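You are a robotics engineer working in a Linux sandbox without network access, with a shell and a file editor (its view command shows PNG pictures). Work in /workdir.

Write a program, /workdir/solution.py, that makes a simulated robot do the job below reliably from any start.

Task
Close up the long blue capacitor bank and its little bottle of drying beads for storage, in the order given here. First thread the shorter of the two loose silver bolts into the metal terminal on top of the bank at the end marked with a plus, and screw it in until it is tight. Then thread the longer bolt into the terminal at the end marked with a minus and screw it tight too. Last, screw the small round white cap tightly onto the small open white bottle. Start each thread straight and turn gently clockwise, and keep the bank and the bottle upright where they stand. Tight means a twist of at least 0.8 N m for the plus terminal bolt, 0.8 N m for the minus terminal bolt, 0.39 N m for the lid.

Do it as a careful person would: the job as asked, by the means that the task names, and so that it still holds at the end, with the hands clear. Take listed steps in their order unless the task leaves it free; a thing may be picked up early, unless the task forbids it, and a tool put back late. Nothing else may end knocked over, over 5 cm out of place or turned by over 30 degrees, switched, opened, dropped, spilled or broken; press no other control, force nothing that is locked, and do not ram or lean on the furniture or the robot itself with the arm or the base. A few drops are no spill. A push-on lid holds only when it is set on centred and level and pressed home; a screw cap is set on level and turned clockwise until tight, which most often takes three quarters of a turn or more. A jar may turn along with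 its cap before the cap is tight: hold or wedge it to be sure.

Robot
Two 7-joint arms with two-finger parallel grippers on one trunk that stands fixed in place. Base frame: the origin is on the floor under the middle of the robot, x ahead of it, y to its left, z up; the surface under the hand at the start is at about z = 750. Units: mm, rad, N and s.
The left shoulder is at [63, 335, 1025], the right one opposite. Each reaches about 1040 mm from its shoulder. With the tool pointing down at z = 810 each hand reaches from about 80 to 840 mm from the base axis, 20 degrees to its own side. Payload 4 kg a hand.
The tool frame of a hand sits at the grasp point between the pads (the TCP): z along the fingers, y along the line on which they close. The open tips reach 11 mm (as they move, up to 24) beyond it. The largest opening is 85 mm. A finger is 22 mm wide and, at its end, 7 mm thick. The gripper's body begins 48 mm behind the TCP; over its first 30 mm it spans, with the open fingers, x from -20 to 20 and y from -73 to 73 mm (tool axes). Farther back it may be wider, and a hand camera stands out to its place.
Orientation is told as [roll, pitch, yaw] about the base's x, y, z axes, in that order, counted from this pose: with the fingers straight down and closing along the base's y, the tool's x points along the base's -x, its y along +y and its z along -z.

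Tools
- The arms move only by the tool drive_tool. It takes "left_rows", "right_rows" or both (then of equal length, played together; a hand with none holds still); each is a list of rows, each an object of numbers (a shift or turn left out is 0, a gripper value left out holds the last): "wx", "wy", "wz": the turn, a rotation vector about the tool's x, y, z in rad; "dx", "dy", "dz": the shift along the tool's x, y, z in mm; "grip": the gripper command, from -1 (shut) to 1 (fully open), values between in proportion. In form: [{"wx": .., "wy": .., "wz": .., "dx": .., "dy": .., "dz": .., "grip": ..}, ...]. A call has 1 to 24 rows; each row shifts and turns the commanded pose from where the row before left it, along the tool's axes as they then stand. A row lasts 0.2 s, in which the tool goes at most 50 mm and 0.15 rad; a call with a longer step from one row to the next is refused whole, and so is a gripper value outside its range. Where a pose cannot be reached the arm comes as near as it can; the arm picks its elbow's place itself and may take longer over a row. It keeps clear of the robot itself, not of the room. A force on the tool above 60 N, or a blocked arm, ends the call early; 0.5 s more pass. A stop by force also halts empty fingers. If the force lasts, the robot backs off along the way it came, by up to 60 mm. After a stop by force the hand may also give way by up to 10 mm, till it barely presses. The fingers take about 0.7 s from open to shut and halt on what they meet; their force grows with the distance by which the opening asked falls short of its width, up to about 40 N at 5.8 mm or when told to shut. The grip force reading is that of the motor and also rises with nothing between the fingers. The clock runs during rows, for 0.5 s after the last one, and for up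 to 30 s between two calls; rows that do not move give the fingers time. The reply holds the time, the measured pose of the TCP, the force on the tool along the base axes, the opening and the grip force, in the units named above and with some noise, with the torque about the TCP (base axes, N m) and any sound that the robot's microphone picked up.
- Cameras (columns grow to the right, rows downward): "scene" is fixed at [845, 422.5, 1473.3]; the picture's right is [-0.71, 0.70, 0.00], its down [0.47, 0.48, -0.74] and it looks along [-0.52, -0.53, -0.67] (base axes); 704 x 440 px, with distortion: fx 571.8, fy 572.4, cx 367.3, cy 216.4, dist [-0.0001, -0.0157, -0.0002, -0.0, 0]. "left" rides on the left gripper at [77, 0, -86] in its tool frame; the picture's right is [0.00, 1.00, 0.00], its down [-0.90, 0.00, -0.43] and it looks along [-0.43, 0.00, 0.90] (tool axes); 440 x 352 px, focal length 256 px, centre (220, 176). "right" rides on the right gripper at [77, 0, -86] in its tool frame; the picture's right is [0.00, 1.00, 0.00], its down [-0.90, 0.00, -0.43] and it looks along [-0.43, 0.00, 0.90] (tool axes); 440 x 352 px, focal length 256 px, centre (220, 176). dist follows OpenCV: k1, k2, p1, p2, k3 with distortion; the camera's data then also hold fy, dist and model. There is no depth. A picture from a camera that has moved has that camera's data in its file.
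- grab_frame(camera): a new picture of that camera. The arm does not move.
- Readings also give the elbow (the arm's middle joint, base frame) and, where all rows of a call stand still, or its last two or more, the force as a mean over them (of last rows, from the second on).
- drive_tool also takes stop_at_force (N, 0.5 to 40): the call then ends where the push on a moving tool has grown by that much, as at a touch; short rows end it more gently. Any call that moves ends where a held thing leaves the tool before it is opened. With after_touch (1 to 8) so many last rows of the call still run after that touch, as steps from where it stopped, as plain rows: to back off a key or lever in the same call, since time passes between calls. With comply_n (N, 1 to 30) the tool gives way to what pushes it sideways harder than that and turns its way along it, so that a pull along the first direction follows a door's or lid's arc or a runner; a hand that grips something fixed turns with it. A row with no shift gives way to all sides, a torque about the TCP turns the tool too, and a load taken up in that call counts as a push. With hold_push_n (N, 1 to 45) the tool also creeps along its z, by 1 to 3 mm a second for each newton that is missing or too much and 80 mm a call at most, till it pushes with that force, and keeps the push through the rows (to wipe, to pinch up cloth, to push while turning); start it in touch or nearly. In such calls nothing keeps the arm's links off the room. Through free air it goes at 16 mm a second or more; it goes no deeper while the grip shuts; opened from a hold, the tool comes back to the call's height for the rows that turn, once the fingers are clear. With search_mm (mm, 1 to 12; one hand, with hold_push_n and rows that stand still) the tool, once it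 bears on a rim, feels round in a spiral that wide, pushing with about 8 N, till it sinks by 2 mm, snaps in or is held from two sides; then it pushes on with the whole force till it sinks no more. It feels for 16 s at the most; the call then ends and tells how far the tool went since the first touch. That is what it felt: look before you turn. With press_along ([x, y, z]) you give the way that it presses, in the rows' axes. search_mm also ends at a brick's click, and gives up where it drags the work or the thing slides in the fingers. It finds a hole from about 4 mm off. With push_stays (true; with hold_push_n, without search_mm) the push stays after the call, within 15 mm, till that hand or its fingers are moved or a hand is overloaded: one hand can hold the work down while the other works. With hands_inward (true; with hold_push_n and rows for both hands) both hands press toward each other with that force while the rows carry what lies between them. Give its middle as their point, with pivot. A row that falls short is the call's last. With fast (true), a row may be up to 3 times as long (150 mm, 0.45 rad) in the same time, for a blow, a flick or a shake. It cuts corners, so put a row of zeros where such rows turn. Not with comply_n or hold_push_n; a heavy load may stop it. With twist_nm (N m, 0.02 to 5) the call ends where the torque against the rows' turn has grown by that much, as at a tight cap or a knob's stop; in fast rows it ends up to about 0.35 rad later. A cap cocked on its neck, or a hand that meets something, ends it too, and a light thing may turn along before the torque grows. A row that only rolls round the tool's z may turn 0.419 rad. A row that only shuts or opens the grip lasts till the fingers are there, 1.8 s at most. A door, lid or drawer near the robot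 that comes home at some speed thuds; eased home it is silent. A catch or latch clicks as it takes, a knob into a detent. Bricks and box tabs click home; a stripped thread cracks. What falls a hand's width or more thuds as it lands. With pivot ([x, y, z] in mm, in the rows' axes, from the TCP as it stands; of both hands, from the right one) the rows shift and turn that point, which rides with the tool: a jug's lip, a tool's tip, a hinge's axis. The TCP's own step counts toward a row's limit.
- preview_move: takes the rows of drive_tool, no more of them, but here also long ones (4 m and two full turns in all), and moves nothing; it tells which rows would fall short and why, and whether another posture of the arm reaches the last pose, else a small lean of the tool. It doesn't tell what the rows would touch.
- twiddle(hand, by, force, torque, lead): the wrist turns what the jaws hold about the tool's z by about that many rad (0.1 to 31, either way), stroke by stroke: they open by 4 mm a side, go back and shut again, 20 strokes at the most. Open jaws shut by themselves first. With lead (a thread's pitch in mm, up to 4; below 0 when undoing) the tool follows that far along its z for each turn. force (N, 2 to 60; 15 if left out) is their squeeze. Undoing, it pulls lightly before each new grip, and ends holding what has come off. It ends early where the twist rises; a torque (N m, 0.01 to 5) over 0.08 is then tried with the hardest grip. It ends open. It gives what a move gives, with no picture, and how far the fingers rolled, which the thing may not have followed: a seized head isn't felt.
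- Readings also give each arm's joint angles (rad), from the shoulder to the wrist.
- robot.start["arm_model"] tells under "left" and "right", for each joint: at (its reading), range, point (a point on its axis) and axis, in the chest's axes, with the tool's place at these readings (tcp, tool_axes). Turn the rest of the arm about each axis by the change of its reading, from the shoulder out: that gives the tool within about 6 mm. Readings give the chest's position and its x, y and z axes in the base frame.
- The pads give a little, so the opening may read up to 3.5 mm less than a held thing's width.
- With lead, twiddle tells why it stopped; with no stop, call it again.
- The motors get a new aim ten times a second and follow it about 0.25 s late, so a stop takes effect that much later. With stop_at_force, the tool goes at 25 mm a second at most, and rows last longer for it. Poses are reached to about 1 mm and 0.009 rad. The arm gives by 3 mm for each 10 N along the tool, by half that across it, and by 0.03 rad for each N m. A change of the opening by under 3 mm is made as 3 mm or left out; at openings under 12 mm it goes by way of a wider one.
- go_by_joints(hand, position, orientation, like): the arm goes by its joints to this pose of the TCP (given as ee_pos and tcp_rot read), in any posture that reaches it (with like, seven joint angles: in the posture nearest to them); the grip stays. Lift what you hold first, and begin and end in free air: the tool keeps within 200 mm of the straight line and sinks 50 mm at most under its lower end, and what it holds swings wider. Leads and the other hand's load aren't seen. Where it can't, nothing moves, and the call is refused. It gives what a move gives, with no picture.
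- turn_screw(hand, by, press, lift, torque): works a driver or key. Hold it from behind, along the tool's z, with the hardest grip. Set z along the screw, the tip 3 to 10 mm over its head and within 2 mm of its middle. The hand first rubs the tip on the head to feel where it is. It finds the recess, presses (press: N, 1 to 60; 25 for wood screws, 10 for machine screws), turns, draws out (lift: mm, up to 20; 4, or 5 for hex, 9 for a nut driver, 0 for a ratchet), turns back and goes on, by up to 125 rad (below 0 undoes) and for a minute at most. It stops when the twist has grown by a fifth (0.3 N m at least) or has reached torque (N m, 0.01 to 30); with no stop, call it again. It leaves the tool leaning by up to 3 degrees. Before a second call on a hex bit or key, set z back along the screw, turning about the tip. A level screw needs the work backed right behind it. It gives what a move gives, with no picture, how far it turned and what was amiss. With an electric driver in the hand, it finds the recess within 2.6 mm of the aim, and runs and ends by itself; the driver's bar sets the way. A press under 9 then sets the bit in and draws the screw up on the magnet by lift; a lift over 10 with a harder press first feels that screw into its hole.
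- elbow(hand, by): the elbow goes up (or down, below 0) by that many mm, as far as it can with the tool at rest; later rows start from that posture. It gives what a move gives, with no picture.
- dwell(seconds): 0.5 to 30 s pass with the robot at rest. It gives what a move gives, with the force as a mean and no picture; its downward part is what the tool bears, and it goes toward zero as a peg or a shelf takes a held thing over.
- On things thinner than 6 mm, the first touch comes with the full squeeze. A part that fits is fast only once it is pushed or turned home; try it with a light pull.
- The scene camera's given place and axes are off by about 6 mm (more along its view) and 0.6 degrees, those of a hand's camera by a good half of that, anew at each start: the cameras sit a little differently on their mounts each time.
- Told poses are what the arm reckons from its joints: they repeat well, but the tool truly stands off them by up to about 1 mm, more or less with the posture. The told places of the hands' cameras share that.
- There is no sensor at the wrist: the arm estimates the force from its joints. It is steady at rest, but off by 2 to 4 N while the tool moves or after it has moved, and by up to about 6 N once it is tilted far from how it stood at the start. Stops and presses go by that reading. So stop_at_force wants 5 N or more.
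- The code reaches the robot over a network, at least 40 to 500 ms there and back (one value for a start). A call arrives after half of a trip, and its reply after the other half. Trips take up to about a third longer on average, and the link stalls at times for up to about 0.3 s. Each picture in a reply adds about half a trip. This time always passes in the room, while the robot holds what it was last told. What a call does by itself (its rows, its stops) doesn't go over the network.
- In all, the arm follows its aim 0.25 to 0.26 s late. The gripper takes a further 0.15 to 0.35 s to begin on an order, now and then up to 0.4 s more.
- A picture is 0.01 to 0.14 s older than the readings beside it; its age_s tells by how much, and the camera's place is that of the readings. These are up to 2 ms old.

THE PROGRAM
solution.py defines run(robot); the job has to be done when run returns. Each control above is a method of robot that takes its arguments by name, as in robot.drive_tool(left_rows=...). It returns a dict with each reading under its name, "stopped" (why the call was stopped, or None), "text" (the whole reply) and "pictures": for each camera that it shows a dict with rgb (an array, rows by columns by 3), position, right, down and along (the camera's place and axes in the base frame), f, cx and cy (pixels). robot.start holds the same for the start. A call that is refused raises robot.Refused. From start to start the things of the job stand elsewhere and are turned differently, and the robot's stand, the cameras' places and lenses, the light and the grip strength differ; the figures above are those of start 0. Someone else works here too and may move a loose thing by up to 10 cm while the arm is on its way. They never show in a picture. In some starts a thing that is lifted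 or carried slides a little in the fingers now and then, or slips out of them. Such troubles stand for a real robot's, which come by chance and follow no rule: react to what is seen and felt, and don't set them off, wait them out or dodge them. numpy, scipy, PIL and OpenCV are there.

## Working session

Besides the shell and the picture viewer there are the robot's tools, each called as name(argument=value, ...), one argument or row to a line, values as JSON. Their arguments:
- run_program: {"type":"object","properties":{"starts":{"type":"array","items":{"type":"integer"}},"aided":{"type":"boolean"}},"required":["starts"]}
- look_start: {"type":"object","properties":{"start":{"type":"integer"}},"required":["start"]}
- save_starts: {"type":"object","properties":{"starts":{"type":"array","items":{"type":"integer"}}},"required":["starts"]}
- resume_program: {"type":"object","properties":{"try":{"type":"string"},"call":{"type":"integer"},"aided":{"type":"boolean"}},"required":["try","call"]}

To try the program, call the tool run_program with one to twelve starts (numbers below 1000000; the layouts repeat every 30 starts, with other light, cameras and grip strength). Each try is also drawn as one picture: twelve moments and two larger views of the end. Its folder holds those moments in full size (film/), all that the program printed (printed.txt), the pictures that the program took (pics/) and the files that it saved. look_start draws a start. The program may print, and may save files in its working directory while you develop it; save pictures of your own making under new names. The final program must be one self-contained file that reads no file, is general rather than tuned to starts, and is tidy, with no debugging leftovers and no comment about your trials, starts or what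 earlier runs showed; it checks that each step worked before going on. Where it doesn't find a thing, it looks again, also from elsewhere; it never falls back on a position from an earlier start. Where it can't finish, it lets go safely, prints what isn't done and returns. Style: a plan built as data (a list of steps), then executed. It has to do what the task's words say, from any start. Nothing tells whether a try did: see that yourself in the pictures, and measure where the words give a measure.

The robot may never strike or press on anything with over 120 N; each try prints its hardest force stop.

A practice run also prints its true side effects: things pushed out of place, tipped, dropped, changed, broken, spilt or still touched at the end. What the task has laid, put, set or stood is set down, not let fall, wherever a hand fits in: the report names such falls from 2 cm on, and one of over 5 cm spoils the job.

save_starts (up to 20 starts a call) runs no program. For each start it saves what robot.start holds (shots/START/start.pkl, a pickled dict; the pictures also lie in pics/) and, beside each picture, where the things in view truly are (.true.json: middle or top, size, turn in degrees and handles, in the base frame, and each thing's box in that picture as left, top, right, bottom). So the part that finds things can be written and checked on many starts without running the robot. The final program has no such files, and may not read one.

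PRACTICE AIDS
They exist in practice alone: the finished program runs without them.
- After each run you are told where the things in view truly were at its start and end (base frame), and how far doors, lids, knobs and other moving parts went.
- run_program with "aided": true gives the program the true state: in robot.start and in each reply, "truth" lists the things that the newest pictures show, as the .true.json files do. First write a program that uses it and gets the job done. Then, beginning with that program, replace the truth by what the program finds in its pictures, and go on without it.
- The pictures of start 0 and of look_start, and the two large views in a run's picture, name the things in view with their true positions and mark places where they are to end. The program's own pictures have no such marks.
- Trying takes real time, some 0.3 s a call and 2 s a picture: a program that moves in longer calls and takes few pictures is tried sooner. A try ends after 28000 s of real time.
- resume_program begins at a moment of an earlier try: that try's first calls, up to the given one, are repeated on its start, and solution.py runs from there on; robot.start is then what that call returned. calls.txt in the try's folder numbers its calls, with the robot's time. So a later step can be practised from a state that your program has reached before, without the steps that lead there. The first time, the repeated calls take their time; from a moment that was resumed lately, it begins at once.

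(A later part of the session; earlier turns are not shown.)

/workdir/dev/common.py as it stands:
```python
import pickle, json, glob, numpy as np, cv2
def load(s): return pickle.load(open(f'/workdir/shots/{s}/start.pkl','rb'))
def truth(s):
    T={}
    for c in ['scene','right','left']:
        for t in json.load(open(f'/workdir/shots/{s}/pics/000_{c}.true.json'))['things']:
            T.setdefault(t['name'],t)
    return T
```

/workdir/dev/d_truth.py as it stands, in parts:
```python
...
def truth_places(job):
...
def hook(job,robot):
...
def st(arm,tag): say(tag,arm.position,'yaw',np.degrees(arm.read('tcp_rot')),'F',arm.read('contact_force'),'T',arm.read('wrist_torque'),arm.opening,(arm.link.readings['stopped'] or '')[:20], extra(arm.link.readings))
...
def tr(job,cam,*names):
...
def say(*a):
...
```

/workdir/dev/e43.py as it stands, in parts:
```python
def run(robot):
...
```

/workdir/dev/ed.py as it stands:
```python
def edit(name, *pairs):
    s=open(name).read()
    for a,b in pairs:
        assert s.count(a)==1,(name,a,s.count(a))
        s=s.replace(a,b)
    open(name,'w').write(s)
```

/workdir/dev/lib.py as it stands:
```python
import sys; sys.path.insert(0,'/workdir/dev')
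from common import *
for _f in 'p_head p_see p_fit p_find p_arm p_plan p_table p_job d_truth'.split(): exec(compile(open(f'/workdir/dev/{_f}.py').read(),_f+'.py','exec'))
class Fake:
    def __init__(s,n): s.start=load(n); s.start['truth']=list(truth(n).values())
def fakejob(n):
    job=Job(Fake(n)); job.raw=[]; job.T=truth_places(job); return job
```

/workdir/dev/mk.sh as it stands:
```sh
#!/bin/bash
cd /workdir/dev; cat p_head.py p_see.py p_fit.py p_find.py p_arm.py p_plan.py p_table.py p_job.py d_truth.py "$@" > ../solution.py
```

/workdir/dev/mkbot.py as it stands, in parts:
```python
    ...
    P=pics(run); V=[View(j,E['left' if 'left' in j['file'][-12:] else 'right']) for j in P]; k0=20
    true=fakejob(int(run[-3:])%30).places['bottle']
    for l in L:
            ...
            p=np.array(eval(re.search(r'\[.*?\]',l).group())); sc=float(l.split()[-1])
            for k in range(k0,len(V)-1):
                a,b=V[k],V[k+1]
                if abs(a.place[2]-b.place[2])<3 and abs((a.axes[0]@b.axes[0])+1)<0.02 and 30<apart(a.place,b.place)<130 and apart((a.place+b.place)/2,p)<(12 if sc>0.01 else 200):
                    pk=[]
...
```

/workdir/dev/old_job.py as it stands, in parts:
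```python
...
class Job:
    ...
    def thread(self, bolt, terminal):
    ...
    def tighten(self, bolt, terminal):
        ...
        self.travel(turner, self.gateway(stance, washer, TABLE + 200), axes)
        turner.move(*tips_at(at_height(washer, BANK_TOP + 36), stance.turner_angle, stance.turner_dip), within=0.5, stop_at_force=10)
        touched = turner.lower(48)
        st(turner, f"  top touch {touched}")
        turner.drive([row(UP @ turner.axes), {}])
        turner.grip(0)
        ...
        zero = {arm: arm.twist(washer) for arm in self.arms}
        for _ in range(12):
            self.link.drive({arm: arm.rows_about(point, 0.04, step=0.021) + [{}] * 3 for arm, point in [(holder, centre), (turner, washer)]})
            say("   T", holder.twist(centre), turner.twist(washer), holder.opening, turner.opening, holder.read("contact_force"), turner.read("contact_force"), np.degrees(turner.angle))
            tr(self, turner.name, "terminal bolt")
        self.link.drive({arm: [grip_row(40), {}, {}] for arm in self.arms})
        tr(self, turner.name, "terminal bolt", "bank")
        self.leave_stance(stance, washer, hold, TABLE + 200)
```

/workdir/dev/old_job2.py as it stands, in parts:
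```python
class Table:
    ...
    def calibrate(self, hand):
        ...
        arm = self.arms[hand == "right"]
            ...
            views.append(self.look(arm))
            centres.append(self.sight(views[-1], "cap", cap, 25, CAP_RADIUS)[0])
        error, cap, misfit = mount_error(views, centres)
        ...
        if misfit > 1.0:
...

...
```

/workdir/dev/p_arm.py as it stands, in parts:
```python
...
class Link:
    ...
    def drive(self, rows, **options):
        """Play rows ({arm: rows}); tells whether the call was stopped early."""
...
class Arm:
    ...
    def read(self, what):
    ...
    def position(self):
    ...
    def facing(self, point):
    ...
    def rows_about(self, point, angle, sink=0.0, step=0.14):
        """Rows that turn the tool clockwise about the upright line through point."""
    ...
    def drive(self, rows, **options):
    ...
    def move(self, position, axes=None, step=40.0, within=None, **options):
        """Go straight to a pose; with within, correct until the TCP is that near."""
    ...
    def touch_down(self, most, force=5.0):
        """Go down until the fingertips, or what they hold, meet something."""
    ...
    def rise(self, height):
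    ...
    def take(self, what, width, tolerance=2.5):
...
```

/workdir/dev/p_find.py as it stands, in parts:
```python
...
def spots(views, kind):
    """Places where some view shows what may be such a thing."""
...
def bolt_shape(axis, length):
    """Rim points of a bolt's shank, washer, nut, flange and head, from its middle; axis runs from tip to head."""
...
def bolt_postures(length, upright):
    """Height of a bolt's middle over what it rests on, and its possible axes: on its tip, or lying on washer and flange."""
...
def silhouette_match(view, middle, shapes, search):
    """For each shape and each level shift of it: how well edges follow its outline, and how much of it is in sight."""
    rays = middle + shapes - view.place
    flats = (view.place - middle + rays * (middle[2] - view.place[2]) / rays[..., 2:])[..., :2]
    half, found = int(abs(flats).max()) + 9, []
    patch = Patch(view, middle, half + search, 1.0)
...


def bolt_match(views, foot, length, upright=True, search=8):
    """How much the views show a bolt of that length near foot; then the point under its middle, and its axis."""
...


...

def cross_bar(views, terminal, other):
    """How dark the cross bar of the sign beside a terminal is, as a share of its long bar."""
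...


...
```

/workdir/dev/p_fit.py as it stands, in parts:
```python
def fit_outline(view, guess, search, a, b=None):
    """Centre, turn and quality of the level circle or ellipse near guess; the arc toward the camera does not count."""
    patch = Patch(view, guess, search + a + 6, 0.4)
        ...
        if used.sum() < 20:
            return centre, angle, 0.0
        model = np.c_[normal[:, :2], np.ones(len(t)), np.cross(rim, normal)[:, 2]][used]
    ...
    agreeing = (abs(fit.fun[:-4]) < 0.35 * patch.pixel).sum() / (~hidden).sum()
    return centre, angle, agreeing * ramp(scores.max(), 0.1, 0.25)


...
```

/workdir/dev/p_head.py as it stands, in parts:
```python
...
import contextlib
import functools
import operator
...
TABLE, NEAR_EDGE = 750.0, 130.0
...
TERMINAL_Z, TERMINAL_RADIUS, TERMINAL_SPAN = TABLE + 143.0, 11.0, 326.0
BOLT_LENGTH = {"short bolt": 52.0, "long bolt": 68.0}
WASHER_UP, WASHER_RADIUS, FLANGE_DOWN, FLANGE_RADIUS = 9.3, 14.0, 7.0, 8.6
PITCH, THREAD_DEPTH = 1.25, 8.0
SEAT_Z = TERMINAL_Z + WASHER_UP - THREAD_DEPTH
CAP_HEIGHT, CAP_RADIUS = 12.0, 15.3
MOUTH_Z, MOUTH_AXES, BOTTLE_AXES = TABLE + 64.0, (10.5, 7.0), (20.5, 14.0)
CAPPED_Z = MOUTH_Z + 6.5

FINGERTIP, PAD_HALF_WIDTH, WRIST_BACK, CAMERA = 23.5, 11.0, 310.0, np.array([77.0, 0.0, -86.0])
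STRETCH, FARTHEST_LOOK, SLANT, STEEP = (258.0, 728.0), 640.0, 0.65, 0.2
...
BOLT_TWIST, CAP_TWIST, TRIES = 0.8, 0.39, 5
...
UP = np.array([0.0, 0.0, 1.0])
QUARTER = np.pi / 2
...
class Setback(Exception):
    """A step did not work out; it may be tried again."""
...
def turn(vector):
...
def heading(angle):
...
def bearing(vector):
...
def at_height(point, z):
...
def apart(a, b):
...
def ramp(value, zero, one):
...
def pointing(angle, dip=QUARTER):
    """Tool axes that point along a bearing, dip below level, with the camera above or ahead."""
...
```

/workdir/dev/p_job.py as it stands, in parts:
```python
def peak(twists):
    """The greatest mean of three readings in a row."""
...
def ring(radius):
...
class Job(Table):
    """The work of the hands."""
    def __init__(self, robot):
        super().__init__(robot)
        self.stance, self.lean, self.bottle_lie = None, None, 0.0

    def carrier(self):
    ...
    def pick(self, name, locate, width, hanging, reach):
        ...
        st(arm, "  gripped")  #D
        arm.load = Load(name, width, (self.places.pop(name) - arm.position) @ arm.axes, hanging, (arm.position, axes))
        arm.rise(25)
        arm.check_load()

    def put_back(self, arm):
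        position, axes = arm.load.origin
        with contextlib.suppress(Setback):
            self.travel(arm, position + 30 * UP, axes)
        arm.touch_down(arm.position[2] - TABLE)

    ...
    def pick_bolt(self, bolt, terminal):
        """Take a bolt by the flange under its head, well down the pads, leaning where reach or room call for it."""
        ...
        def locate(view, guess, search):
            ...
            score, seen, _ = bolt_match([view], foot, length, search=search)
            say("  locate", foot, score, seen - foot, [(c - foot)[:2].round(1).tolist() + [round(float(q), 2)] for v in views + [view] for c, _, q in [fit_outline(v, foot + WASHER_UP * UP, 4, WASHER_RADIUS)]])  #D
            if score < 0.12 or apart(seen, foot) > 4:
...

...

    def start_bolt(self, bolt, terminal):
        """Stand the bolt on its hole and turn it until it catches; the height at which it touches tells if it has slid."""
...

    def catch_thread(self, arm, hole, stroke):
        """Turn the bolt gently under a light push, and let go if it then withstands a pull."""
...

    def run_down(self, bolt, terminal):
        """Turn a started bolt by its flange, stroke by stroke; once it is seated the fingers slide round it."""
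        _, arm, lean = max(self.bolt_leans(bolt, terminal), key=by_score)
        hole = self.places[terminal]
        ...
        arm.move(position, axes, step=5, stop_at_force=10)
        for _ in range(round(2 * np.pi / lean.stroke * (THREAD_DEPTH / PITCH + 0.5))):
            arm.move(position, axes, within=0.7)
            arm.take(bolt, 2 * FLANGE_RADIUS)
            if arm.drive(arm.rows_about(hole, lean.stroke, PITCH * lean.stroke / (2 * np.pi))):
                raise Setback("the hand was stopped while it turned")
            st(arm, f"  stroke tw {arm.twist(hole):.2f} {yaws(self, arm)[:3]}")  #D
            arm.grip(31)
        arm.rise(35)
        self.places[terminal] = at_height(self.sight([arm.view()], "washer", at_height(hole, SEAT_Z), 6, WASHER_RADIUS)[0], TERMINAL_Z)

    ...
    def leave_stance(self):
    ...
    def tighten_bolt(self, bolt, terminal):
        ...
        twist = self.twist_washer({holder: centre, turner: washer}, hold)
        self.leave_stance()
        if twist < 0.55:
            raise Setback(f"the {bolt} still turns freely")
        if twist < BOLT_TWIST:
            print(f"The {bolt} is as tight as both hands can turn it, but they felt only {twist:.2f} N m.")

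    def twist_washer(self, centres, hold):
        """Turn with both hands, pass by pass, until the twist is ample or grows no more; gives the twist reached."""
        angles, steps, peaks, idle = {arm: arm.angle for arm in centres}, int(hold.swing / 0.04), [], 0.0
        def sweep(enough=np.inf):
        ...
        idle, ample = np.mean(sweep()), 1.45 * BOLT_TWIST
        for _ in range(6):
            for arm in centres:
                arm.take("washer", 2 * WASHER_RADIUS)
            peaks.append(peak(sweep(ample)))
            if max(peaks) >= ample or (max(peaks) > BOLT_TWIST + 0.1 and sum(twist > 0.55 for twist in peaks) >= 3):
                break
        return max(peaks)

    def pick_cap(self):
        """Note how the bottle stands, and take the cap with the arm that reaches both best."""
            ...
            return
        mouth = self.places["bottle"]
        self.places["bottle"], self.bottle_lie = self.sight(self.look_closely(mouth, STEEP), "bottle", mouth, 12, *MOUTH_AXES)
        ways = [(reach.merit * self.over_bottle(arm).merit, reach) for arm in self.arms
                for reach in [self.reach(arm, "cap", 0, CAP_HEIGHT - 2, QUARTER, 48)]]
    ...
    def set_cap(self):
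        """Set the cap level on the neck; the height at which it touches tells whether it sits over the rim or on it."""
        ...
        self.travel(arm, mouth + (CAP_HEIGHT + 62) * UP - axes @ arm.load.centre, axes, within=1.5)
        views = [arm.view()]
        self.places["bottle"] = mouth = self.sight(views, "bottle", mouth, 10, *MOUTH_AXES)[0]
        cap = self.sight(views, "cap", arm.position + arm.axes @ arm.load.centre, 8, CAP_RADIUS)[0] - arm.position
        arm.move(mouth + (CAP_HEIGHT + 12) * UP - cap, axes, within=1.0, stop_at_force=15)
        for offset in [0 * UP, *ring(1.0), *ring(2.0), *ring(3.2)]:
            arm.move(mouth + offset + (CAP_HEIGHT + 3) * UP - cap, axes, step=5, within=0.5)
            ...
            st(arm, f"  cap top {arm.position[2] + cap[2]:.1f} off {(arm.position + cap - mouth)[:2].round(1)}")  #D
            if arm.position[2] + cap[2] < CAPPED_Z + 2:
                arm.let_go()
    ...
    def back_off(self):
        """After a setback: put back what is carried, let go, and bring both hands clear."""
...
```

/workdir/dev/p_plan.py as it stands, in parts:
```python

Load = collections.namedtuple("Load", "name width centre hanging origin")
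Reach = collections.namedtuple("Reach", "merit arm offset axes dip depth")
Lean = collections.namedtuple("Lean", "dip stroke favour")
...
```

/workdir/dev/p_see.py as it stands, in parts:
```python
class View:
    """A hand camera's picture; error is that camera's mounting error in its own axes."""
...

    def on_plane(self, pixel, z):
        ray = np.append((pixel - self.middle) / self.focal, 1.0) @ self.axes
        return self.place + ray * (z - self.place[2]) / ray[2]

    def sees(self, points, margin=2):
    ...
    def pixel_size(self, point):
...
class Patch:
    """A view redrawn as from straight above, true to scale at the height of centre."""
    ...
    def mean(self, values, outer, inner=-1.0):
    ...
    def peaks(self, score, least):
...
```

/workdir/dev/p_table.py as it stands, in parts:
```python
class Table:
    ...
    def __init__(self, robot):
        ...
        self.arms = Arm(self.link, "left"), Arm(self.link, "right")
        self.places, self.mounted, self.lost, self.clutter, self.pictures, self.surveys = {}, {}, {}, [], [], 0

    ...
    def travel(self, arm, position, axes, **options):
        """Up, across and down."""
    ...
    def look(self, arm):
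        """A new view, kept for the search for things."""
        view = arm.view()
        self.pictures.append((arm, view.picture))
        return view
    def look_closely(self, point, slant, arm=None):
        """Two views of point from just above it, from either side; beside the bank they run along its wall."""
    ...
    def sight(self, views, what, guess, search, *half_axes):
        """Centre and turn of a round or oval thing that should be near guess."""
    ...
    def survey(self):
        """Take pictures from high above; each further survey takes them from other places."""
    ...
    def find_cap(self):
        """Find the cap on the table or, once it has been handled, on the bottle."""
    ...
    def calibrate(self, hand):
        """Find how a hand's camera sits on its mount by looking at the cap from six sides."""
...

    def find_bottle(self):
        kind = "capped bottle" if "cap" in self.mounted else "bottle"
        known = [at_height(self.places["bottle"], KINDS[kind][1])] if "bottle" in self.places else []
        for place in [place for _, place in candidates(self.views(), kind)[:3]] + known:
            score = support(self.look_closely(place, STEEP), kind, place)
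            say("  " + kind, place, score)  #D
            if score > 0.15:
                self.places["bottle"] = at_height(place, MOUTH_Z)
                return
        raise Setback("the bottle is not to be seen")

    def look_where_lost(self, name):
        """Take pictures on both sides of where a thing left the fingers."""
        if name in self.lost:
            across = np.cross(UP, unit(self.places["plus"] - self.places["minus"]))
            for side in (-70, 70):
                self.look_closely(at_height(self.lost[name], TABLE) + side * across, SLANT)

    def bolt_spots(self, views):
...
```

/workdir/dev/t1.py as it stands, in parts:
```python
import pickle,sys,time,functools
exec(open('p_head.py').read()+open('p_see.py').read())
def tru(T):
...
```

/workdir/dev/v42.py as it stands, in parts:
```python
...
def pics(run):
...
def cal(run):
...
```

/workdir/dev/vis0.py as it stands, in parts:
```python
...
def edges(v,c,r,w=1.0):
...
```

View /tmp/a.png

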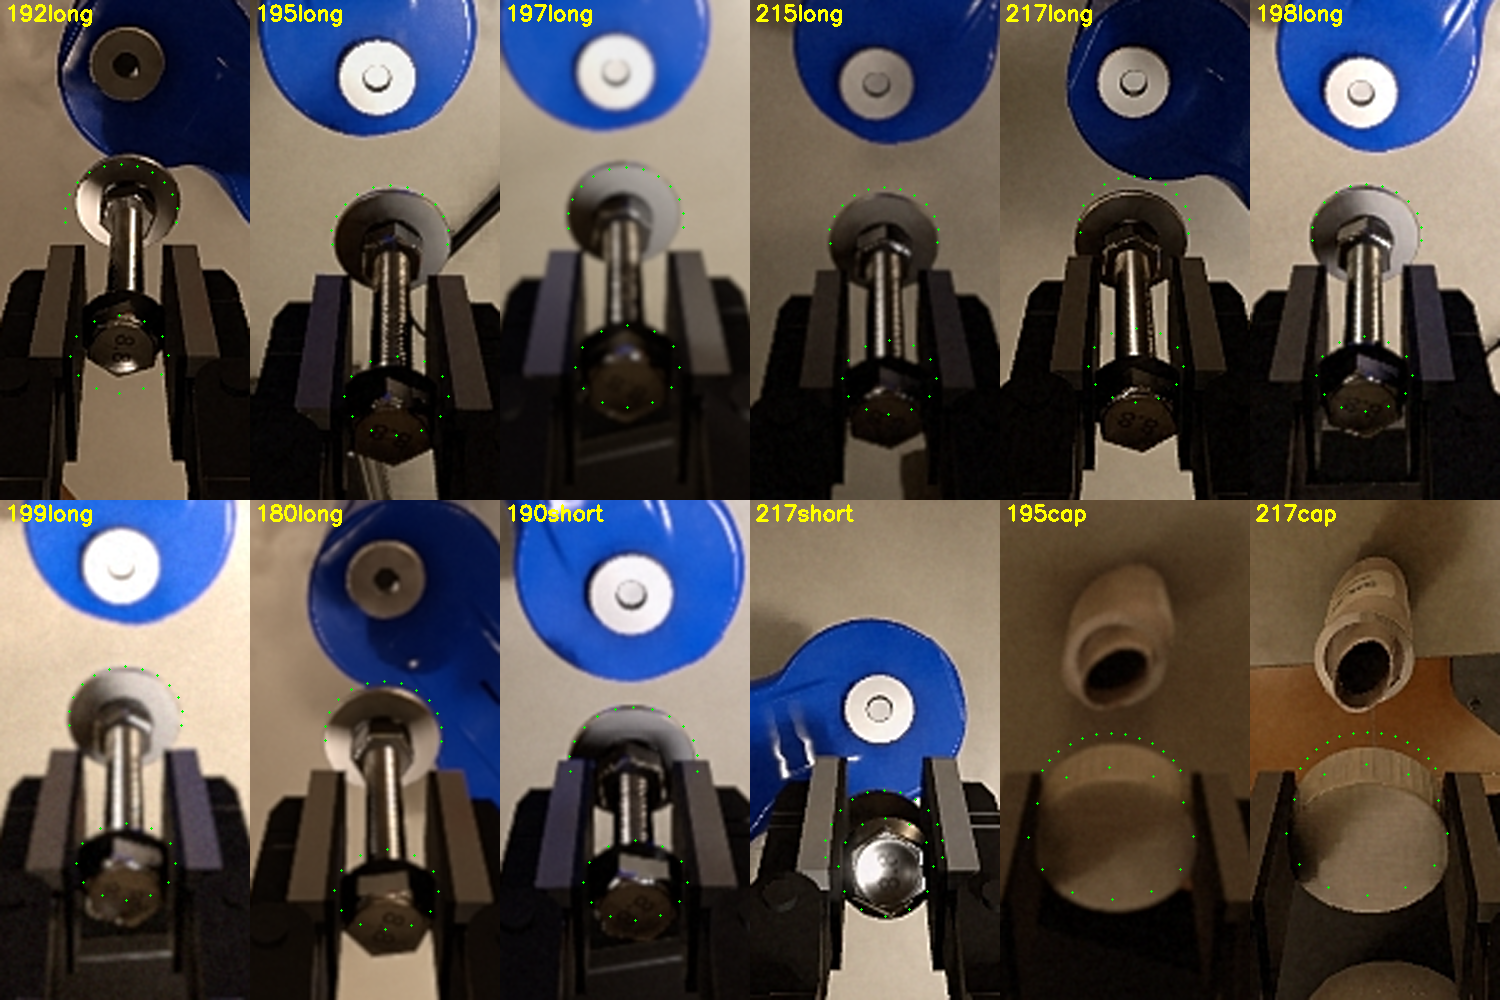

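```bash
cd /workdir/dev; sed -i "s/true=fakejob(int(run\[-3:\])%30).places\['bottle'\]/true=truth(int(run[-3:])%30).get('silica gel bottle',{'centre':[0,0,0]})['centre']/; s/for k in range(k0,len(V)-1)/for k in range(k0,len(V)-1)/; s/<(12 if sc>0.01 else 200)/<(45 if sc>0.01 else 200)/; s/30<apart(a.place,b.place)<130/20<apart(a.place,b.place)<150/" mkbot.py; python mkbot.py
```

```text
none 040_start180   bottle [533.56, 185.97, 814.0] 0.54829395
none 040_start182   bottle [546.95, 227.48, 814.0] 0.5897093
none 040_start189   bottle [489.14, 159.93, 814.0] 0.53798044
none 042_start215   bottle [866.53, -67.38, 814.0] 0.0
[('181', 1, 0.67), ('183', 1, 0.43), ('184', 1, 0.2), ('185', 1, 0.13), ('185', 0, 0.0), ('185', 0, 0.0), ('185', 0, 0.01), ('185', 0, 0.0), ('185', 0, 0.0), ('186', 1, 0.41), ('187', 1, 0.49), ('188', 1, 0.44), ('190', 1, 0.65), ('191', 1, 0.47), ('192', 1, 0.37), ('193', 1, 0.3), ('193', 1, 0.32), ('193', 1, 0.28), ('193', 1, 0.38), ('193', 1, 0.32), ('193', 1, 0.32), ('194', 1, 0.49), ('194', 1, 0.6), ('194', 1, 0.59), ('194', 1, 0.59), ('195', 1, 0.62), ('196', 1, 0.57), ('196', 1, 0.61), ('196', 1, 0.59), ('196', 1, 0.64), ('196', 1, 0.57), ('196', 1, 0.65), ('197', 1, 0.56), ('198', 1, 0.59), ('199', 1, 0.58), ('212', 1, 0.62), ('215', 1, 0.09), ('215', 0, 0.0), ('215', 1, 0.11), ('215', 0, 0.0), ('215', 0, 0.0), ('215', 1, 0.1), ('215', 0, 0.0), ('215', 0, 0.0), ('215', 0, 0.03), ('215', 0, 0.19), ('215', 1, 0.22), ('217', 1, 0.42), ('217', 1, 0.46), ('221', 1, 0.63)]
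```

View /tmp/a.png

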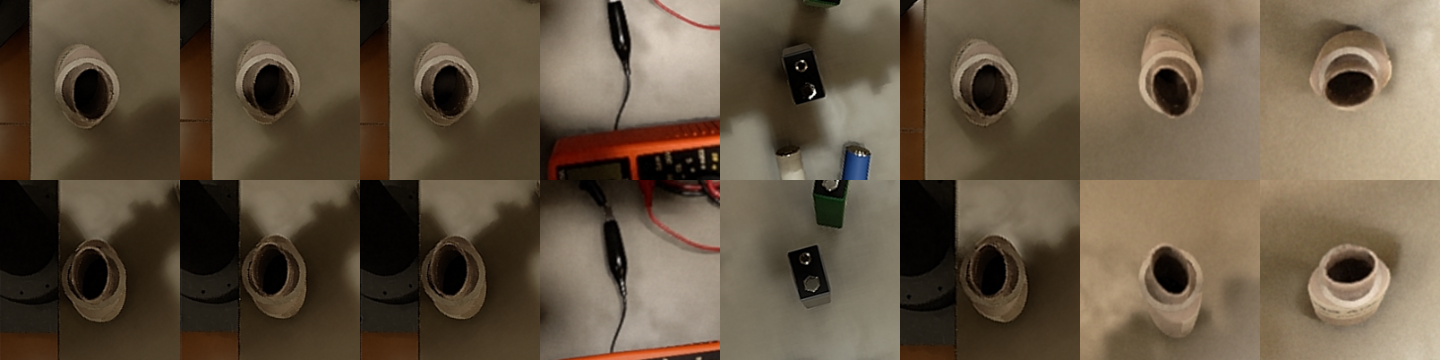

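```bash
cd /workdir/dev; cat > t29.py <<'E'
from lib import *
import pickle
B=pickle.load(open('bot.pkl','rb'))
for o in B:
    o['V']=[]
    for j,e in o['views']:
        j['rgb']=cv2.imdecode(j['png'],1); o['V'].append(View(j,e))
def shapes(P):
    t=np.arange(24)*np.pi/12
    def oval(z,a,b): return np.c_[a*np.cos(t),b*np.sin(t),0*t+z-32]
    parts=np.array([np.r_[oval(*lo),oval(*hi)] for lo,hi in P])
    return np.array([parts@turn(a*UP).T for a in np.arange(12)*np.pi/12])
def match(o,S,search=6):
    mid=at_height(o['p'],TABLE+32); tot,w=0,0.3
    for v in o['V']:
        if v.sees(mid,20):
            m,i=silhouette_match(v,mid,S,search); tot=tot+m*i; w=w+i*i
    return np.max(tot/w)
if __name__=='__main__':
    sel=[o for o in B if o['true']][::4]
    def P(a=20.5,b=14,z=45,a2=16,b2=12.5,z2=54,a3=12,b3=8.7,a0=19,b0=13): return [((0,a0,b0),(z,a,b)),((z,a,b),(z2,a2,b2)),((z2,a3,b3),(64,a3,b3))]
    best=dict(a=20.5,b=14,z=45,a2=16,b2=12.5,z2=54,a3=12,b3=8.7,a0=19,b0=13)
    f=lambda k:np.mean([match(o,shapes(P(**k))) for o in sel]); fb=f(best); print(fb)
    for key,d in [('z',-8),('z',-5),('a',-1),('b',-1),('b',1),('a2',-1),('b2',1),('b2',-1),('a0',-2),('a0',1.5),('b0',1),('b0',-1.5),('z2',2),('a3',1),('b3',1)]:
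        k={**best,key:best[key]+d}; v=f(k)
        if v>fb+0.003: best,fb=k,v
    print(best,fb); S=shapes(P(**best))
    print([(o['run'][-3:],int(o['true']),round(o['sc'],2),round(float(match(o,S)),2)) for o in B])
E
time python t29.py
```

```text
0.5026429
{'a': 20.5, 'b': 14, 'z': 45, 'a2': 16, 'b2': 13.5, 'z2': 56, 'a3': 12, 'b3': 8.7, 'a0': 20.5, 'b0': 13} 0.52711165
[('181', 1, 0.67, 0.48), ('183', 1, 0.43, 0.47), ('184', 1, 0.2, 0.42), ('185', 1, 0.13, 0.44), ('185', 0, 0.0, 0.03), ('185', 0, 0.0, 0.02), ('185', 0, 0.01, 0.03), ('185', 0, 0.0, -0.13), ('185', 0, 0.0, 0.04), ('186', 1, 0.41, 0.5), ('187', 1, 0.49, 0.51), ('188', 1, 0.44, 0.48), ('190', 1, 0.65, 0.51), ('191', 1, 0.47, 0.45), ('192', 1, 0.37, 0.54), ('193', 1, 0.3, 0.56), ('193', 1, 0.32, 0.58), ('193', 1, 0.28, 0.56), ('193', 1, 0.38, 0.52), ('193', 1, 0.32, 0.53), ('193', 1, 0.32, 0.51), ('194', 1, 0.49, 0.51), ('194', 1, 0.6, 0.56), ('194', 1, 0.59, 0.54), ('194', 1, 0.59, 0.55), ('195', 1, 0.62, 0.57), ('196', 1, 0.57, 0.58), ('196', 1, 0.61, 0.58), ('196', 1, 0.59, 0.59), ('196', 1, 0.64, 0.58), ('196', 1, 0.57, 0.58), ('196', 1, 0.65, 0.58), ('197', 1, 0.56, 0.46), ('198', 1, 0.59, 0.65), ('199', 1, 0.58, 0.53), ('212', 1, 0.62, 0.53), ('215', 1, 0.09, 0.46), ('215', 0, 0.0, 0.09), ('215', 1, 0.11, 0.45), ('215', 0, 0.0, 0.04), ('215', 0, 0.0, 0.14), ('215', 1, 0.1, 0.48), ('215', 0, 0.0, 0.05), ('215', 0, 0.0, 0.03), ('215', 0, 0.03, 0.02), ('215', 0, 0.19, 0.25), ('215', 1, 0.22, 0.49), ('217', 1, 0.42, 0.49), ('217', 1, 0.46, 0.52), ('221', 1, 0.63, 0.6)]
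real	0m11.148s
user	0m11.161s
sys	0m0.122s
```

```bash
cd /workdir/dev; mkdir -p bak3; cp p_*.py bak3/; cat > ch1.py <<'E'
from ed import edit
edit('p_head.py',
('''        ray = np.append((pixel - self.middle) / self.focal, 1.0) @ self.axes
        return self.place + ray * (z - self.place[2]) / ray[2]
''','''        return self.behind(self.place + np.append((pixel - self.middle) / self.focal, 1.0) @ self.axes, z)

    def behind(self, points, z):
        """Where the lines of sight through points meet the level z."""
        rays = points - self.place
        return self.place + rays * (z - self.place[2]) / rays[..., 2:]
''')) if 'def on_plane' in open('p_head.py').read() else edit('p_see.py',
('''        ray = np.append((pixel - self.middle) / self.focal, 1.0) @ self.axes
        return self.place + ray * (z - self.place[2]) / ray[2]
''','''        return self.behind(self.place + np.append((pixel - self.middle) / self.focal, 1.0) @ self.axes, z)

    def behind(self, points, z):
        """Where the lines of sight through points meet the level z."""
        rays = points - self.place
        return self.place + rays * (z - self.place[2]) / rays[..., 2:]
'''))
edit('p_head.py',
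('PITCH, THREAD_DEPTH = 1.25, 8.0','PITCH, THREAD_DEPTH, THREAD_TURNS = 1.25, 8.0, 6.1'),
('CAPPED_Z = MOUTH_Z + 6.5','NECK_AXES, CAPPED_Z = (12.0, 8.7), MOUTH_Z + 6.5'))
s=open('p_find.py').read()
a=s.index('def bolt_match'); b=s.index('def cross_bar')
s=s[:a]+'''def shape_match(views, foot, height, shapes, search):
    """How much the views show one of the shapes at a height over a point near foot; then that point, and which shape."""
    middle, total, weights = foot + height * UP, np.zeros((len(shapes),) + (2 * search + 1,) * 2), 0.3
    for view in views:
        if view.sees(middle, 20) and apart(view.place, middle) < 1.5 * (view.place[2] - foot[2]):
            match, in_sight = silhouette_match(view, middle, shapes, search)
            weight = in_sight * min(1.0, 1.2 / view.pixel_size(middle)) ** 2
            total, weights = total + weight * match, weights + weight * in_sight
    score = total / weights
    best, y, x = np.unravel_index(score.argmax(), score.shape)
    rows, columns = np.indices(score.shape[1:]) - search
    crest = ramp(score[best], score.max() - 0.1, score.max()) * (np.hypot(rows + search - y, columns + search - x) < 4)
    return score.max(), foot + [np.average(columns, weights=crest), np.average(rows, weights=crest), 0], best


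def bolt_match(views, foot, length, upright=True, search=8):
    """How much the views show a bolt of that length near foot; then the point under its middle, and its axis."""
    height, axes = bolt_postures(length, upright)
    score, foot, best = shape_match(views, foot, height, np.array([bolt_shape(axis, length) for axis in axes]), search)
    return score, foot, axes[best]


def bottle_match(views, place, capped):
    """How much the views show the bottle near place; then its mouth, and the bearing of its long axis."""
    angles, rim = np.arange(20) * np.pi / 20, heading(np.arange(24) * np.pi / 12)
    neck = (CAP_RADIUS, CAP_RADIUS) if capped else NECK_AXES
    parts = [[(0, BOTTLE_AXES), (45, BOTTLE_AXES), (56, (16.0, 13.5))], [(56, neck), (60, neck), (70 if capped else 64, neck)]]
    shape = np.array([np.vstack([rim * [*half_axes, 0] + (z - 32) * UP for z, half_axes in part]) for part in parts])
    score, foot, best = shape_match(views, at_height(place, TABLE), 32, np.array([shape @ turn(angle * UP).T for angle in angles]), 8)
    return score, at_height(foot, MOUTH_Z), angles[best]


def bolt_swing(view, flange, span, forward):
    """The turn by which a bolt that is held at its flange has left the upright, told by the near rim of its washer."""
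    ahead, aside = np.mgrid[-60:61, -25:26].reshape(2, -1, 1) * 0.008
    swings, washer = ahead * np.cross(forward, UP) + aside * forward, flange - span * UP
    rim = (WASHER_RADIUS * heading(bearing(forward) + np.linspace(-1.5, 1.5, 31)) - span * UP) @ np.swapaxes(turn(swings), 1, 2)
    patch = Patch(view, washer, 60, 0.4)
    flat = (view.behind(flange + rim, washer[2]) - patch.points[0, 0]) / patch.step
    cells = np.rint(flat).astype(int).clip(0, len(patch.points) - 1)
    normal = 1j * np.gradient(flat[..., 0] + 1j * flat[..., 1], axis=1)
    match = (patch.edges[cells[..., 1], cells[..., 0]] * (abs(normal) / normal) ** 2).real.mean(1)
    return swings[(match - 0.15 * np.linalg.norm(swings, axis=1)).argmax()]


'''+s[b:]
s=s.replace('''    rays = middle + shapes - view.place
    flats = (view.place - middle + rays * (middle[2] - view.place[2]) / rays[..., 2:])[..., :2]
''','''    flats = (view.behind(middle + shapes, middle[2]) - middle)[..., :2]
''')
open('p_find.py','w').write(s)
s=open('p_table.py').read()
a=s.index('    def find_bottle'); b=s.index('    def look_where_lost')
s=s[:a]+'''    def find_bottle(self):
        """Try the likeliest spots, and the bottle's last known place."""
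        views, capped = self.views(), "cap" in self.mounted
        found = [bottle_match(views, place, capped) for place in spots(views, "capped bottle" if capped else "bottle")]
        say("  bottles", sorted([(round(float(s), 2), p[:2].round().tolist()) for s, p, _ in found], reverse=True)[:3])  #D
        likely = [place for score, place, _ in sorted(found, key=by_score, reverse=True)[:3] if score > 0.1]
        if not any(map(self.bottle_at, likely + [place for name, place in self.places.items() if name == "bottle"])):
            raise Setback("the bottle is not to be seen")

    def bottle_at(self, place):
        """Look from close by whether the bottle is at place; if so, note where and how it stands."""
        score, mouth, lie = bottle_match(self.look_closely(place, STEEP), place, "cap" in self.mounted)
        say("  bottle", place, score, mouth, np.degrees(lie))  #D
        if score > 0.33:
            self.places["bottle"], self.bottle_lie = mouth, lie
        return score > 0.33

'''+s[b:]
s=s.replace('''self.pictures, self.surveys = {}, {}, {}, [], [], 0''','''self.pictures = {}, {}, {}, [], []
        self.surveys, self.bottle_lie = 0, 0.0''')
open('p_table.py','w').write(s)
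E
python ch1.py; cat > t30.py <<'E'
from v42 import *
import multiprocessing as mp
def one(run):
    E=cal(run)
    if len(E)<2: return run
    P=pics(run); V=[View(j,E['left' if 'left' in j['file'][-12:] else 'right']) for j in P]
    true=truth(int(run[-3:])%30).get('silica gel bottle',{'centre':[0,0,0]})['centre']
    high=[abs(v.place[2]-1156)<6 for v in V]; out=[run[-3:]]; k=0
    while k<len(V)-9 and len(out)<6:
        if sum(high[k:k+10])>=9 and high[k]:
            vs=V[k:k+10]; f=[bottle_match(vs,p,False) for p in spots(vs,'bottle')]
            out.append('%.2f/%.2f(%d)'%(max([s for s,p,_ in f if apart(p,true)<12]+[-1]),max([s for s,p,_ in f if apart(p,true)>=12]+[0]),len(f))); k+=10
        else: k+=1
    return ' '.join(out)
if __name__=='__main__':
    for o in mp.Pool(2).imap(one,[d.split('/')[-1] for d in sorted(glob.glob('/workdir/runs/04[02]_start*'))]): print(o)
E
time python t30.py
```

```text
180
181
182
183
184
185
186
187
188
189 0.39/0.23(16)
190
191
192
193 0.37/0.27(12) 0.35/0.04(7) 0.36/0.20(12) 0.35/0.25(7) 0.40/0.15(9)
194
195 0.35/0.31(13)
196 0.48/0.11(7)
197 0.37/0.06(6)
198 0.43/0.16(10)
199 0.43/0.06(9)
212 0.48/0.11(11) -1.00/0.08(13) 0.05/0.11(14) -1.00/0.12(15) -1.00/0.12(12)
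215 0.36/0.31(8) 0.33/0.31(12) 0.41/0.09(7) -1.00/0.24(11) 0.37/0.07(10)
217 0.34/0.29(7)
221 0.51/0.12(8)
real	1m39.507s
user	3m10.845s
sys	0m2.471s
```

```bash
cd /workdir/dev; sed -i 's/score > 0.33/score > 0.35/g' p_table.py; cat > ch2.py <<'E'
from ed import edit
s=open('p_job.py').read()
a=s.index('    def start_bolt'); b=s.index('    def catch_thread')
s=s[:a]+'''    def bolt_stroke(self, arm, hole):
        """First bearing, tool axes and length of a stroke that turns the held bolt, upright, on its hole."""
        ways = []
        for stroke in (self.lean.stroke, QUARTER):
            for aside in np.arange(-3, 4) * 0.55:
                angles = arm.facing(hole) + aside + stroke * np.linspace(0.5, -0.5, 5)
                axes = pointing(angles, self.lean.dip) @ arm.load.righting
                ease = arm.ease(hole + (arm.hanging + 12) * UP - FINGERTIP * axes[..., 2], axes).min()
                ways.append((ease * stroke * (1 - 0.3 * abs(aside)) * (abs(aside) + stroke / 2 < 2.7), angles[0], axes[0], stroke))
        return max(ways, key=by_score)[1:]

    def start_bolt(self, bolt, terminal):
        """Stand the bolt on its hole, make sure by touch and sight that it is straight, and turn it until it catches."""
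        if bolt in self.mounted:
            return
        arm, hole = self.carrier(), self.places[terminal]
        load, span = arm.load, BOLT_LENGTH[bolt] - FLANGE_DOWN - WASHER_UP
        for offset in [0 * UP] * 3 + ring(2.2):
            angle, axes, stroke = self.bolt_stroke(arm, hole)
            self.travel(arm, hole + (arm.hanging + 12) * UP - 35 * heading(angle) - FINGERTIP * axes[:, 2], axes, within=1.5)
            self.places[terminal] = hole = self.sight([arm.view()], "terminal", hole, 14, TERMINAL_RADIUS)[0]
            arm.move(hole + offset + (WASHER_UP + 15) * UP - axes @ load.centre, axes, within=0.7, stop_at_force=10)
            arm.touch_down(28, force=7)
            slid = (arm.position + axes @ load.centre - hole)[2] - WASHER_UP
            st(arm, f"  touch slid {slid:.1f}")  #D
            load.centre = load.centre - slid * UP @ axes
            swing = bolt_swing(arm.view(), arm.position + arm.axes @ load.centre + span * UP, span + 0.8, heading(angle))
            say("  swing", np.degrees(swing @ np.cross(heading(angle), UP)), np.degrees(swing @ heading(angle)))  #D
            tr(self, arm.name, terminal + " terminal bolt")  #D
            if np.linalg.norm(swing) < 0.1 and self.catch_thread(arm, hole + offset, stroke):
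                self.mounted[bolt], self.to_turn[bolt] = terminal, 2 * np.pi * THREAD_TURNS - stroke
                return
            arm.rise(4)
            if np.linalg.norm(swing) > 0.04:
                load.centre = load.centre + span * (UP - turn(swing) @ UP) @ axes
                load.righting = load.righting @ turn(-swing @ axes)
        raise Setback("the thread did not catch")

'''+s[b:]
open('p_job.py','w').write(s)
edit('p_job.py',
('self.stance, self.lean, self.bottle_lie = None, None, 0.0','self.stance, self.lean, self.to_turn = None, None, {}'),
('''        arm.load = Load(name, width, (self.places.pop(name) - arm.position) @ arm.axes, hanging, (arm.position, axes))
''','''        arm.load = Load(name, width, hanging, (self.places.pop(name), axes), (place - arm.position) @ arm.axes, np.eye(3))
'''),
('''        position, axes = arm.load.origin
        with contextlib.suppress(Setback):
            self.travel(arm, position + 30 * UP, axes)
''','''        place, axes = arm.load.origin
        axes = axes @ arm.load.righting
        with contextlib.suppress(Setback):
            self.travel(arm, place + 30 * UP - axes @ arm.load.centre, axes)
'''),
('''        """Turn a started bolt by its flange, stroke by stroke; once it is seated the fingers slide round it."""
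''','''        """Turn a started bolt by its flange, stroke by stroke, for the length of its thread; or for one more turn."""
'''),
('''        for _ in range(round(2 * np.pi / lean.stroke * (THREAD_DEPTH / PITCH + 0.5))):
            arm.move(position, axes, within=0.7)
            arm.take(bolt, 2 * FLANGE_RADIUS)
            if arm.drive(arm.rows_about(hole, lean.stroke, PITCH * lean.stroke / (2 * np.pi))):
                raise Setback("the hand was stopped while it turned")
''','''        self.to_turn[bolt] = self.to_turn[bolt] or 2 * np.pi
        while self.to_turn[bolt]:
            stroke = min(lean.stroke, self.to_turn[bolt])
            arm.move(position, axes, within=0.7)
            arm.take(bolt, 2 * FLANGE_RADIUS)
            stopped = arm.drive(arm.rows_about(hole, stroke, PITCH * stroke / (2 * np.pi)))
            self.to_turn[bolt] = 0.0 if stopped else self.to_turn[bolt] - stroke
'''),
('at_height(hole, SEAT_Z), 6, WASHER_RADIUS)','at_height(hole, SEAT_Z), 9, WASHER_RADIUS)'),
('''        if twist < 0.55:
            raise Setback(f"the {bolt} still turns freely")
''',''),
('''        for _ in range(6):
            for arm in centres:
                arm.take("washer", 2 * WASHER_RADIUS)
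            peaks.append(peak(sweep(ample)))
            if max(peaks) >= ample or (max(peaks) > BOLT_TWIST + 0.1 and sum(twist > 0.55 for twist in peaks) >= 3):
                break
        return max(peaks)
''','''        for _ in range(12):
            for arm in centres:
                arm.take("washer", 2 * WASHER_RADIUS)
            peaks.append(peak(sweep(ample)))
            firm = sum(twist > 0.55 for twist in peaks)
            if max(peaks) >= ample or firm >= (3 if max(peaks) > BOLT_TWIST + 0.1 else 5):
                return max(peaks)
            if len(peaks) == 5 and not firm:
                break
        raise Setback("the bolt still turns freely")
'''),
('''        mouth = self.places["bottle"]
        self.places["bottle"], self.bottle_lie = self.sight(self.look_closely(mouth, STEEP), "bottle", mouth, 12, *MOUTH_AXES)
''','''        if not self.bottle_at(self.places["bottle"]):
            raise Setback("the bottle is not where it was")
'''),
('''        cap = self.sight(views, "cap", arm.position + arm.axes @ arm.load.centre, 8, CAP_RADIUS)[0] - arm.position
        arm.move(mouth + (CAP_HEIGHT + 12) * UP - cap, axes, within=1.0, stop_at_force=15)
''','''        hand, held = arm.position, arm.axes @ arm.load.centre
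        cap = self.sight(views, "cap", hand + held, 10, CAP_RADIUS)[0] - hand
        if apart(cap, held) > 1.2:
            arm.move(mouth + 6 * axes[:, 1] + (CAP_HEIGHT + 12) * UP - held, axes, within=1.0, stop_at_force=15)
            arm.touch_down(24)
            held[2] = MOUTH_Z + CAP_HEIGHT - arm.position[2]
            st(arm, f"  rim: cap slid {(arm.axes @ arm.load.centre - held)[2]:.1f}")  #D
            arm.rise(3)
            cap = self.sight(views, "cap", hand + held, 10, CAP_RADIUS)[0] - hand
        else:
            arm.move(mouth + (CAP_HEIGHT + 12) * UP - cap, axes, within=1.0, stop_at_force=15)
'''),
('< CAPPED_Z + 2:','< CAPPED_Z + 2.8:'),
)
edit('p_plan.py',
('''Load = collections.namedtuple("Load", "name width centre hanging origin")
''','''@dataclasses.dataclass
class Load:
    """A thing in the fingers: its centre is told in the tool's axes, and righting turns these so that it hangs upright."""

    name: str
    width: float
    hanging: float
    origin: tuple
    centre: np.ndarray
    righting: np.ndarray


'''))
edit('p_head.py',('import functools','import dataclasses\nimport functools'))
E
python ch2.py; sed -n 1,6p p_plan.py; grep -n "def sight" -A10 p_table.py | head -14; grep -n "self.sight(" p_*.py | cut -c1-170
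```

```text
@dataclasses.dataclass
class Load:
    """A thing in the fingers: its centre is told in the tool's axes, and righting turns these so that it hangs upright."""

    name: str
73:    def sight(self, views, what, guess, search, *half_axes):
74-        """Centre and turn of a round or oval thing that should be near guess."""
75-        fits = [fit_outline(view, guess, search, *half_axes) for view in views]
76-        for centre, angle, quality in fits: say("  sight", what, centre, "off", (centre - guess)[:2], np.degrees(angle), quality)  #D
77-        fits = [(centre, np.exp(2j * angle)) for centre, angle, quality in fits if quality > 0.3]
78-        if not fits:
79-            raise Setback(f"the {what} is not where it was")
80-        centres, turns = zip(*fits)
81-        return np.mean(centres, 0), np.angle(sum(turns)) / 2
82-
83-    def survey(self):
p_job.py:100:            self.places[terminal] = hole = self.sight([arm.view()], "terminal", hole, 14, TERMINAL_RADIUS)[0]
p_job.py:153:        self.places[terminal] = at_height(self.sight([arm.view()], "washer", at_height(hole, SEAT_Z), 9, WASHER_RADIUS)[0], TERMINAL_Z)
p_job.py:213:        centre = self.sight([holder.view()], "washer", washer, 5, WASHER_RADIUS)[0]
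p_job.py:262:        self.pick("cap", lambda view, *near: self.sight([view], "cap", *near, CAP_RADIUS)[0], 2 * CAP_RADIUS, CAP_HEIGHT, reach)
p_job.py:275:        self.places["bottle"] = mouth = self.sight(views, "bottle", mouth, 10, *MOUTH_AXES)[0]
p_job.py:277:        cap = self.sight(views, "cap", hand + held, 10, CAP_RADIUS)[0] - hand
p_job.py:284:            cap = self.sight(views, "cap", hand + held, 10, CAP_RADIUS)[0] - hand
p_job.py:313:        self.sight([holder.view()], "cap", cap, 8, CAP_RADIUS)
p_job.py:319:        cap = self.sight([turner.view()], "cap", cap, 8, CAP_RADIUS)[0]
p_table.py:122:            centres.append(self.sight(views[-1:], "cap", cap, 25, CAP_RADIUS)[0])
```

```bash
cd /workdir/dev; cat > ch3.py <<'E'
from ed import edit
import re
s=open('p_table.py').read()
a=s.index('    def sight('); b=s.index('    def survey')
s=s[:a]+s[b:]
s=s.replace('self.sight(views[-1:], "cap", cap, 25, CAP_RADIUS)[0]','sight(views[-1], "cap", cap, 25, CAP_RADIUS)')
open('p_table.py','w').write(s)
edit('p_fit.py',
('"""Centre, turn and quality of','"""Centre and quality of'),
('return centre, angle, 0.0','return centre, 0.0'),
('''    return centre, angle, agreeing * ramp(scores.max(), 0.1, 0.25)
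''','''    return centre, agreeing * ramp(scores.max(), 0.1, 0.25)


def sight(view, what, guess, search, *half_axes):
    """Centre of a round or oval thing that should be near guess."""
    centre, quality = fit_outline(view, guess, search, *half_axes)
    say("  sight", what, centre, "off", (centre - guess)[:2], quality)  #D
    if quality < 0.3:
        raise Setback(f"the {what} is not where it was")
    return centre
'''))
s=open('p_job.py').read()
s=re.sub(r'self\.sight\(\[(\w+\.view\(\)|view)\], (.*?(?:RADIUS|AXES))\)(\[0\])?',r'sight(\1, \2)',s)
s=re.sub(r'self\.sight\(views, (.*?(?:RADIUS|AXES))\)\[0\]',r'sight(view, \1)',s)
s=s.replace('        views = [arm.view()]\n','        view = arm.view()\n')
s=s.replace("for c, _, q in [fit_outline","for c, q in [fit_outline")
open('p_job.py','w').write(s)
edit('p_job.py',
('''        self.to_turn[bolt] = self.to_turn[bolt] or 2 * np.pi
''',''),
('for the length of its thread; or for one more turn.','for the length of its thread.'),
('''        self.leave_stance()
        if twist < BOLT_TWIST:''','''        self.leave_stance()
        if not twist:
            self.to_turn[bolt] = 2 * np.pi
            raise Setback(f"the {bolt} still turns freely")
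        if twist < BOLT_TWIST:'''),
('''        raise Setback("the bolt still turns freely")
''','''        return 0.0
'''),
('gives the twist reached."""','gives the twist, zero if not seated."""'))
E
python ch3.py; grep -n "sight(" p_job.py | cut -c1-150; cat > e44.py <<'E'

def run(robot):
    """kick practice: tilt the bolt on purpose by dragging its tip, then let start_bolt cope"""
    job=Job(robot); hook(job,robot)
    job.survey(); job.find_cap(); job.calibrate('left'); job.calibrate('right'); truth_places(job)
    rng=np.random.default_rng(int(abs(job.places['plus'][0])*10))
    for bolt,term in (('short bolt','plus'),('long bolt','minus')):
        try:
            job.pick_bolt(bolt,term); arm=job.carrier(); hole=job.places[term]
            angle,axes,stroke=job.bolt_stroke(arm,hole)
            sign=rng.choice([-1,1]); push=rng.uniform(7,17)*(BOLT_LENGTH[bolt]-7)/55
            start=hole-sign*(11+4+3)*heading(angle)+(WASHER_UP-2)*UP-axes@arm.load.centre
            job.travel(arm,start+25*UP,axes,within=1); arm.move(start,axes,step=5,within=0.6,stop_at_force=8)
            arm.move(start+sign*(3+push)*heading(angle),axes,step=2); arm.rise(25); say('pushed',sign*push); tr(job,arm.name,term+' terminal bolt')
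            job.start_bolt(bolt,term); job.run_down(bolt,term)
        except Setback as e:
            say('SETBACK',e); job.back_off()
    try: job.pick_cap(); job.set_cap()
    except Setback as e: say('SETBACK',e); job.back_off()
E
./mk.sh e44.py; python -c "from lib import *; j=fakejob(0); print('ok')"
```

```text
100:            self.places[terminal] = hole = sight(arm.view(), "terminal", hole, 14, TERMINAL_RADIUS)
152:        self.places[terminal] = at_height(sight(arm.view(), "washer", at_height(hole, SEAT_Z), 9, WASHER_RADIUS), TERMINAL_Z)
212:        centre = sight(holder.view(), "washer", washer, 5, WASHER_RADIUS)
264:        self.pick("cap", lambda view, *near: sight(view, "cap", *near, CAP_RADIUS), 2 * CAP_RADIUS, CAP_HEIGHT, reach)
277:        self.places["bottle"] = mouth = sight(view, "bottle", mouth, 10, *MOUTH_AXES)
279:        cap = sight(view, "cap", hand + held, 10, CAP_RADIUS) - hand
286:            cap = sight(view, "cap", hand + held, 10, CAP_RADIUS) - hand
315:        sight(holder.view(), "cap", cap, 8, CAP_RADIUS)
321:        cap = sight(turner.view(), "cap", cap, 8, CAP_RADIUS)
ok
```

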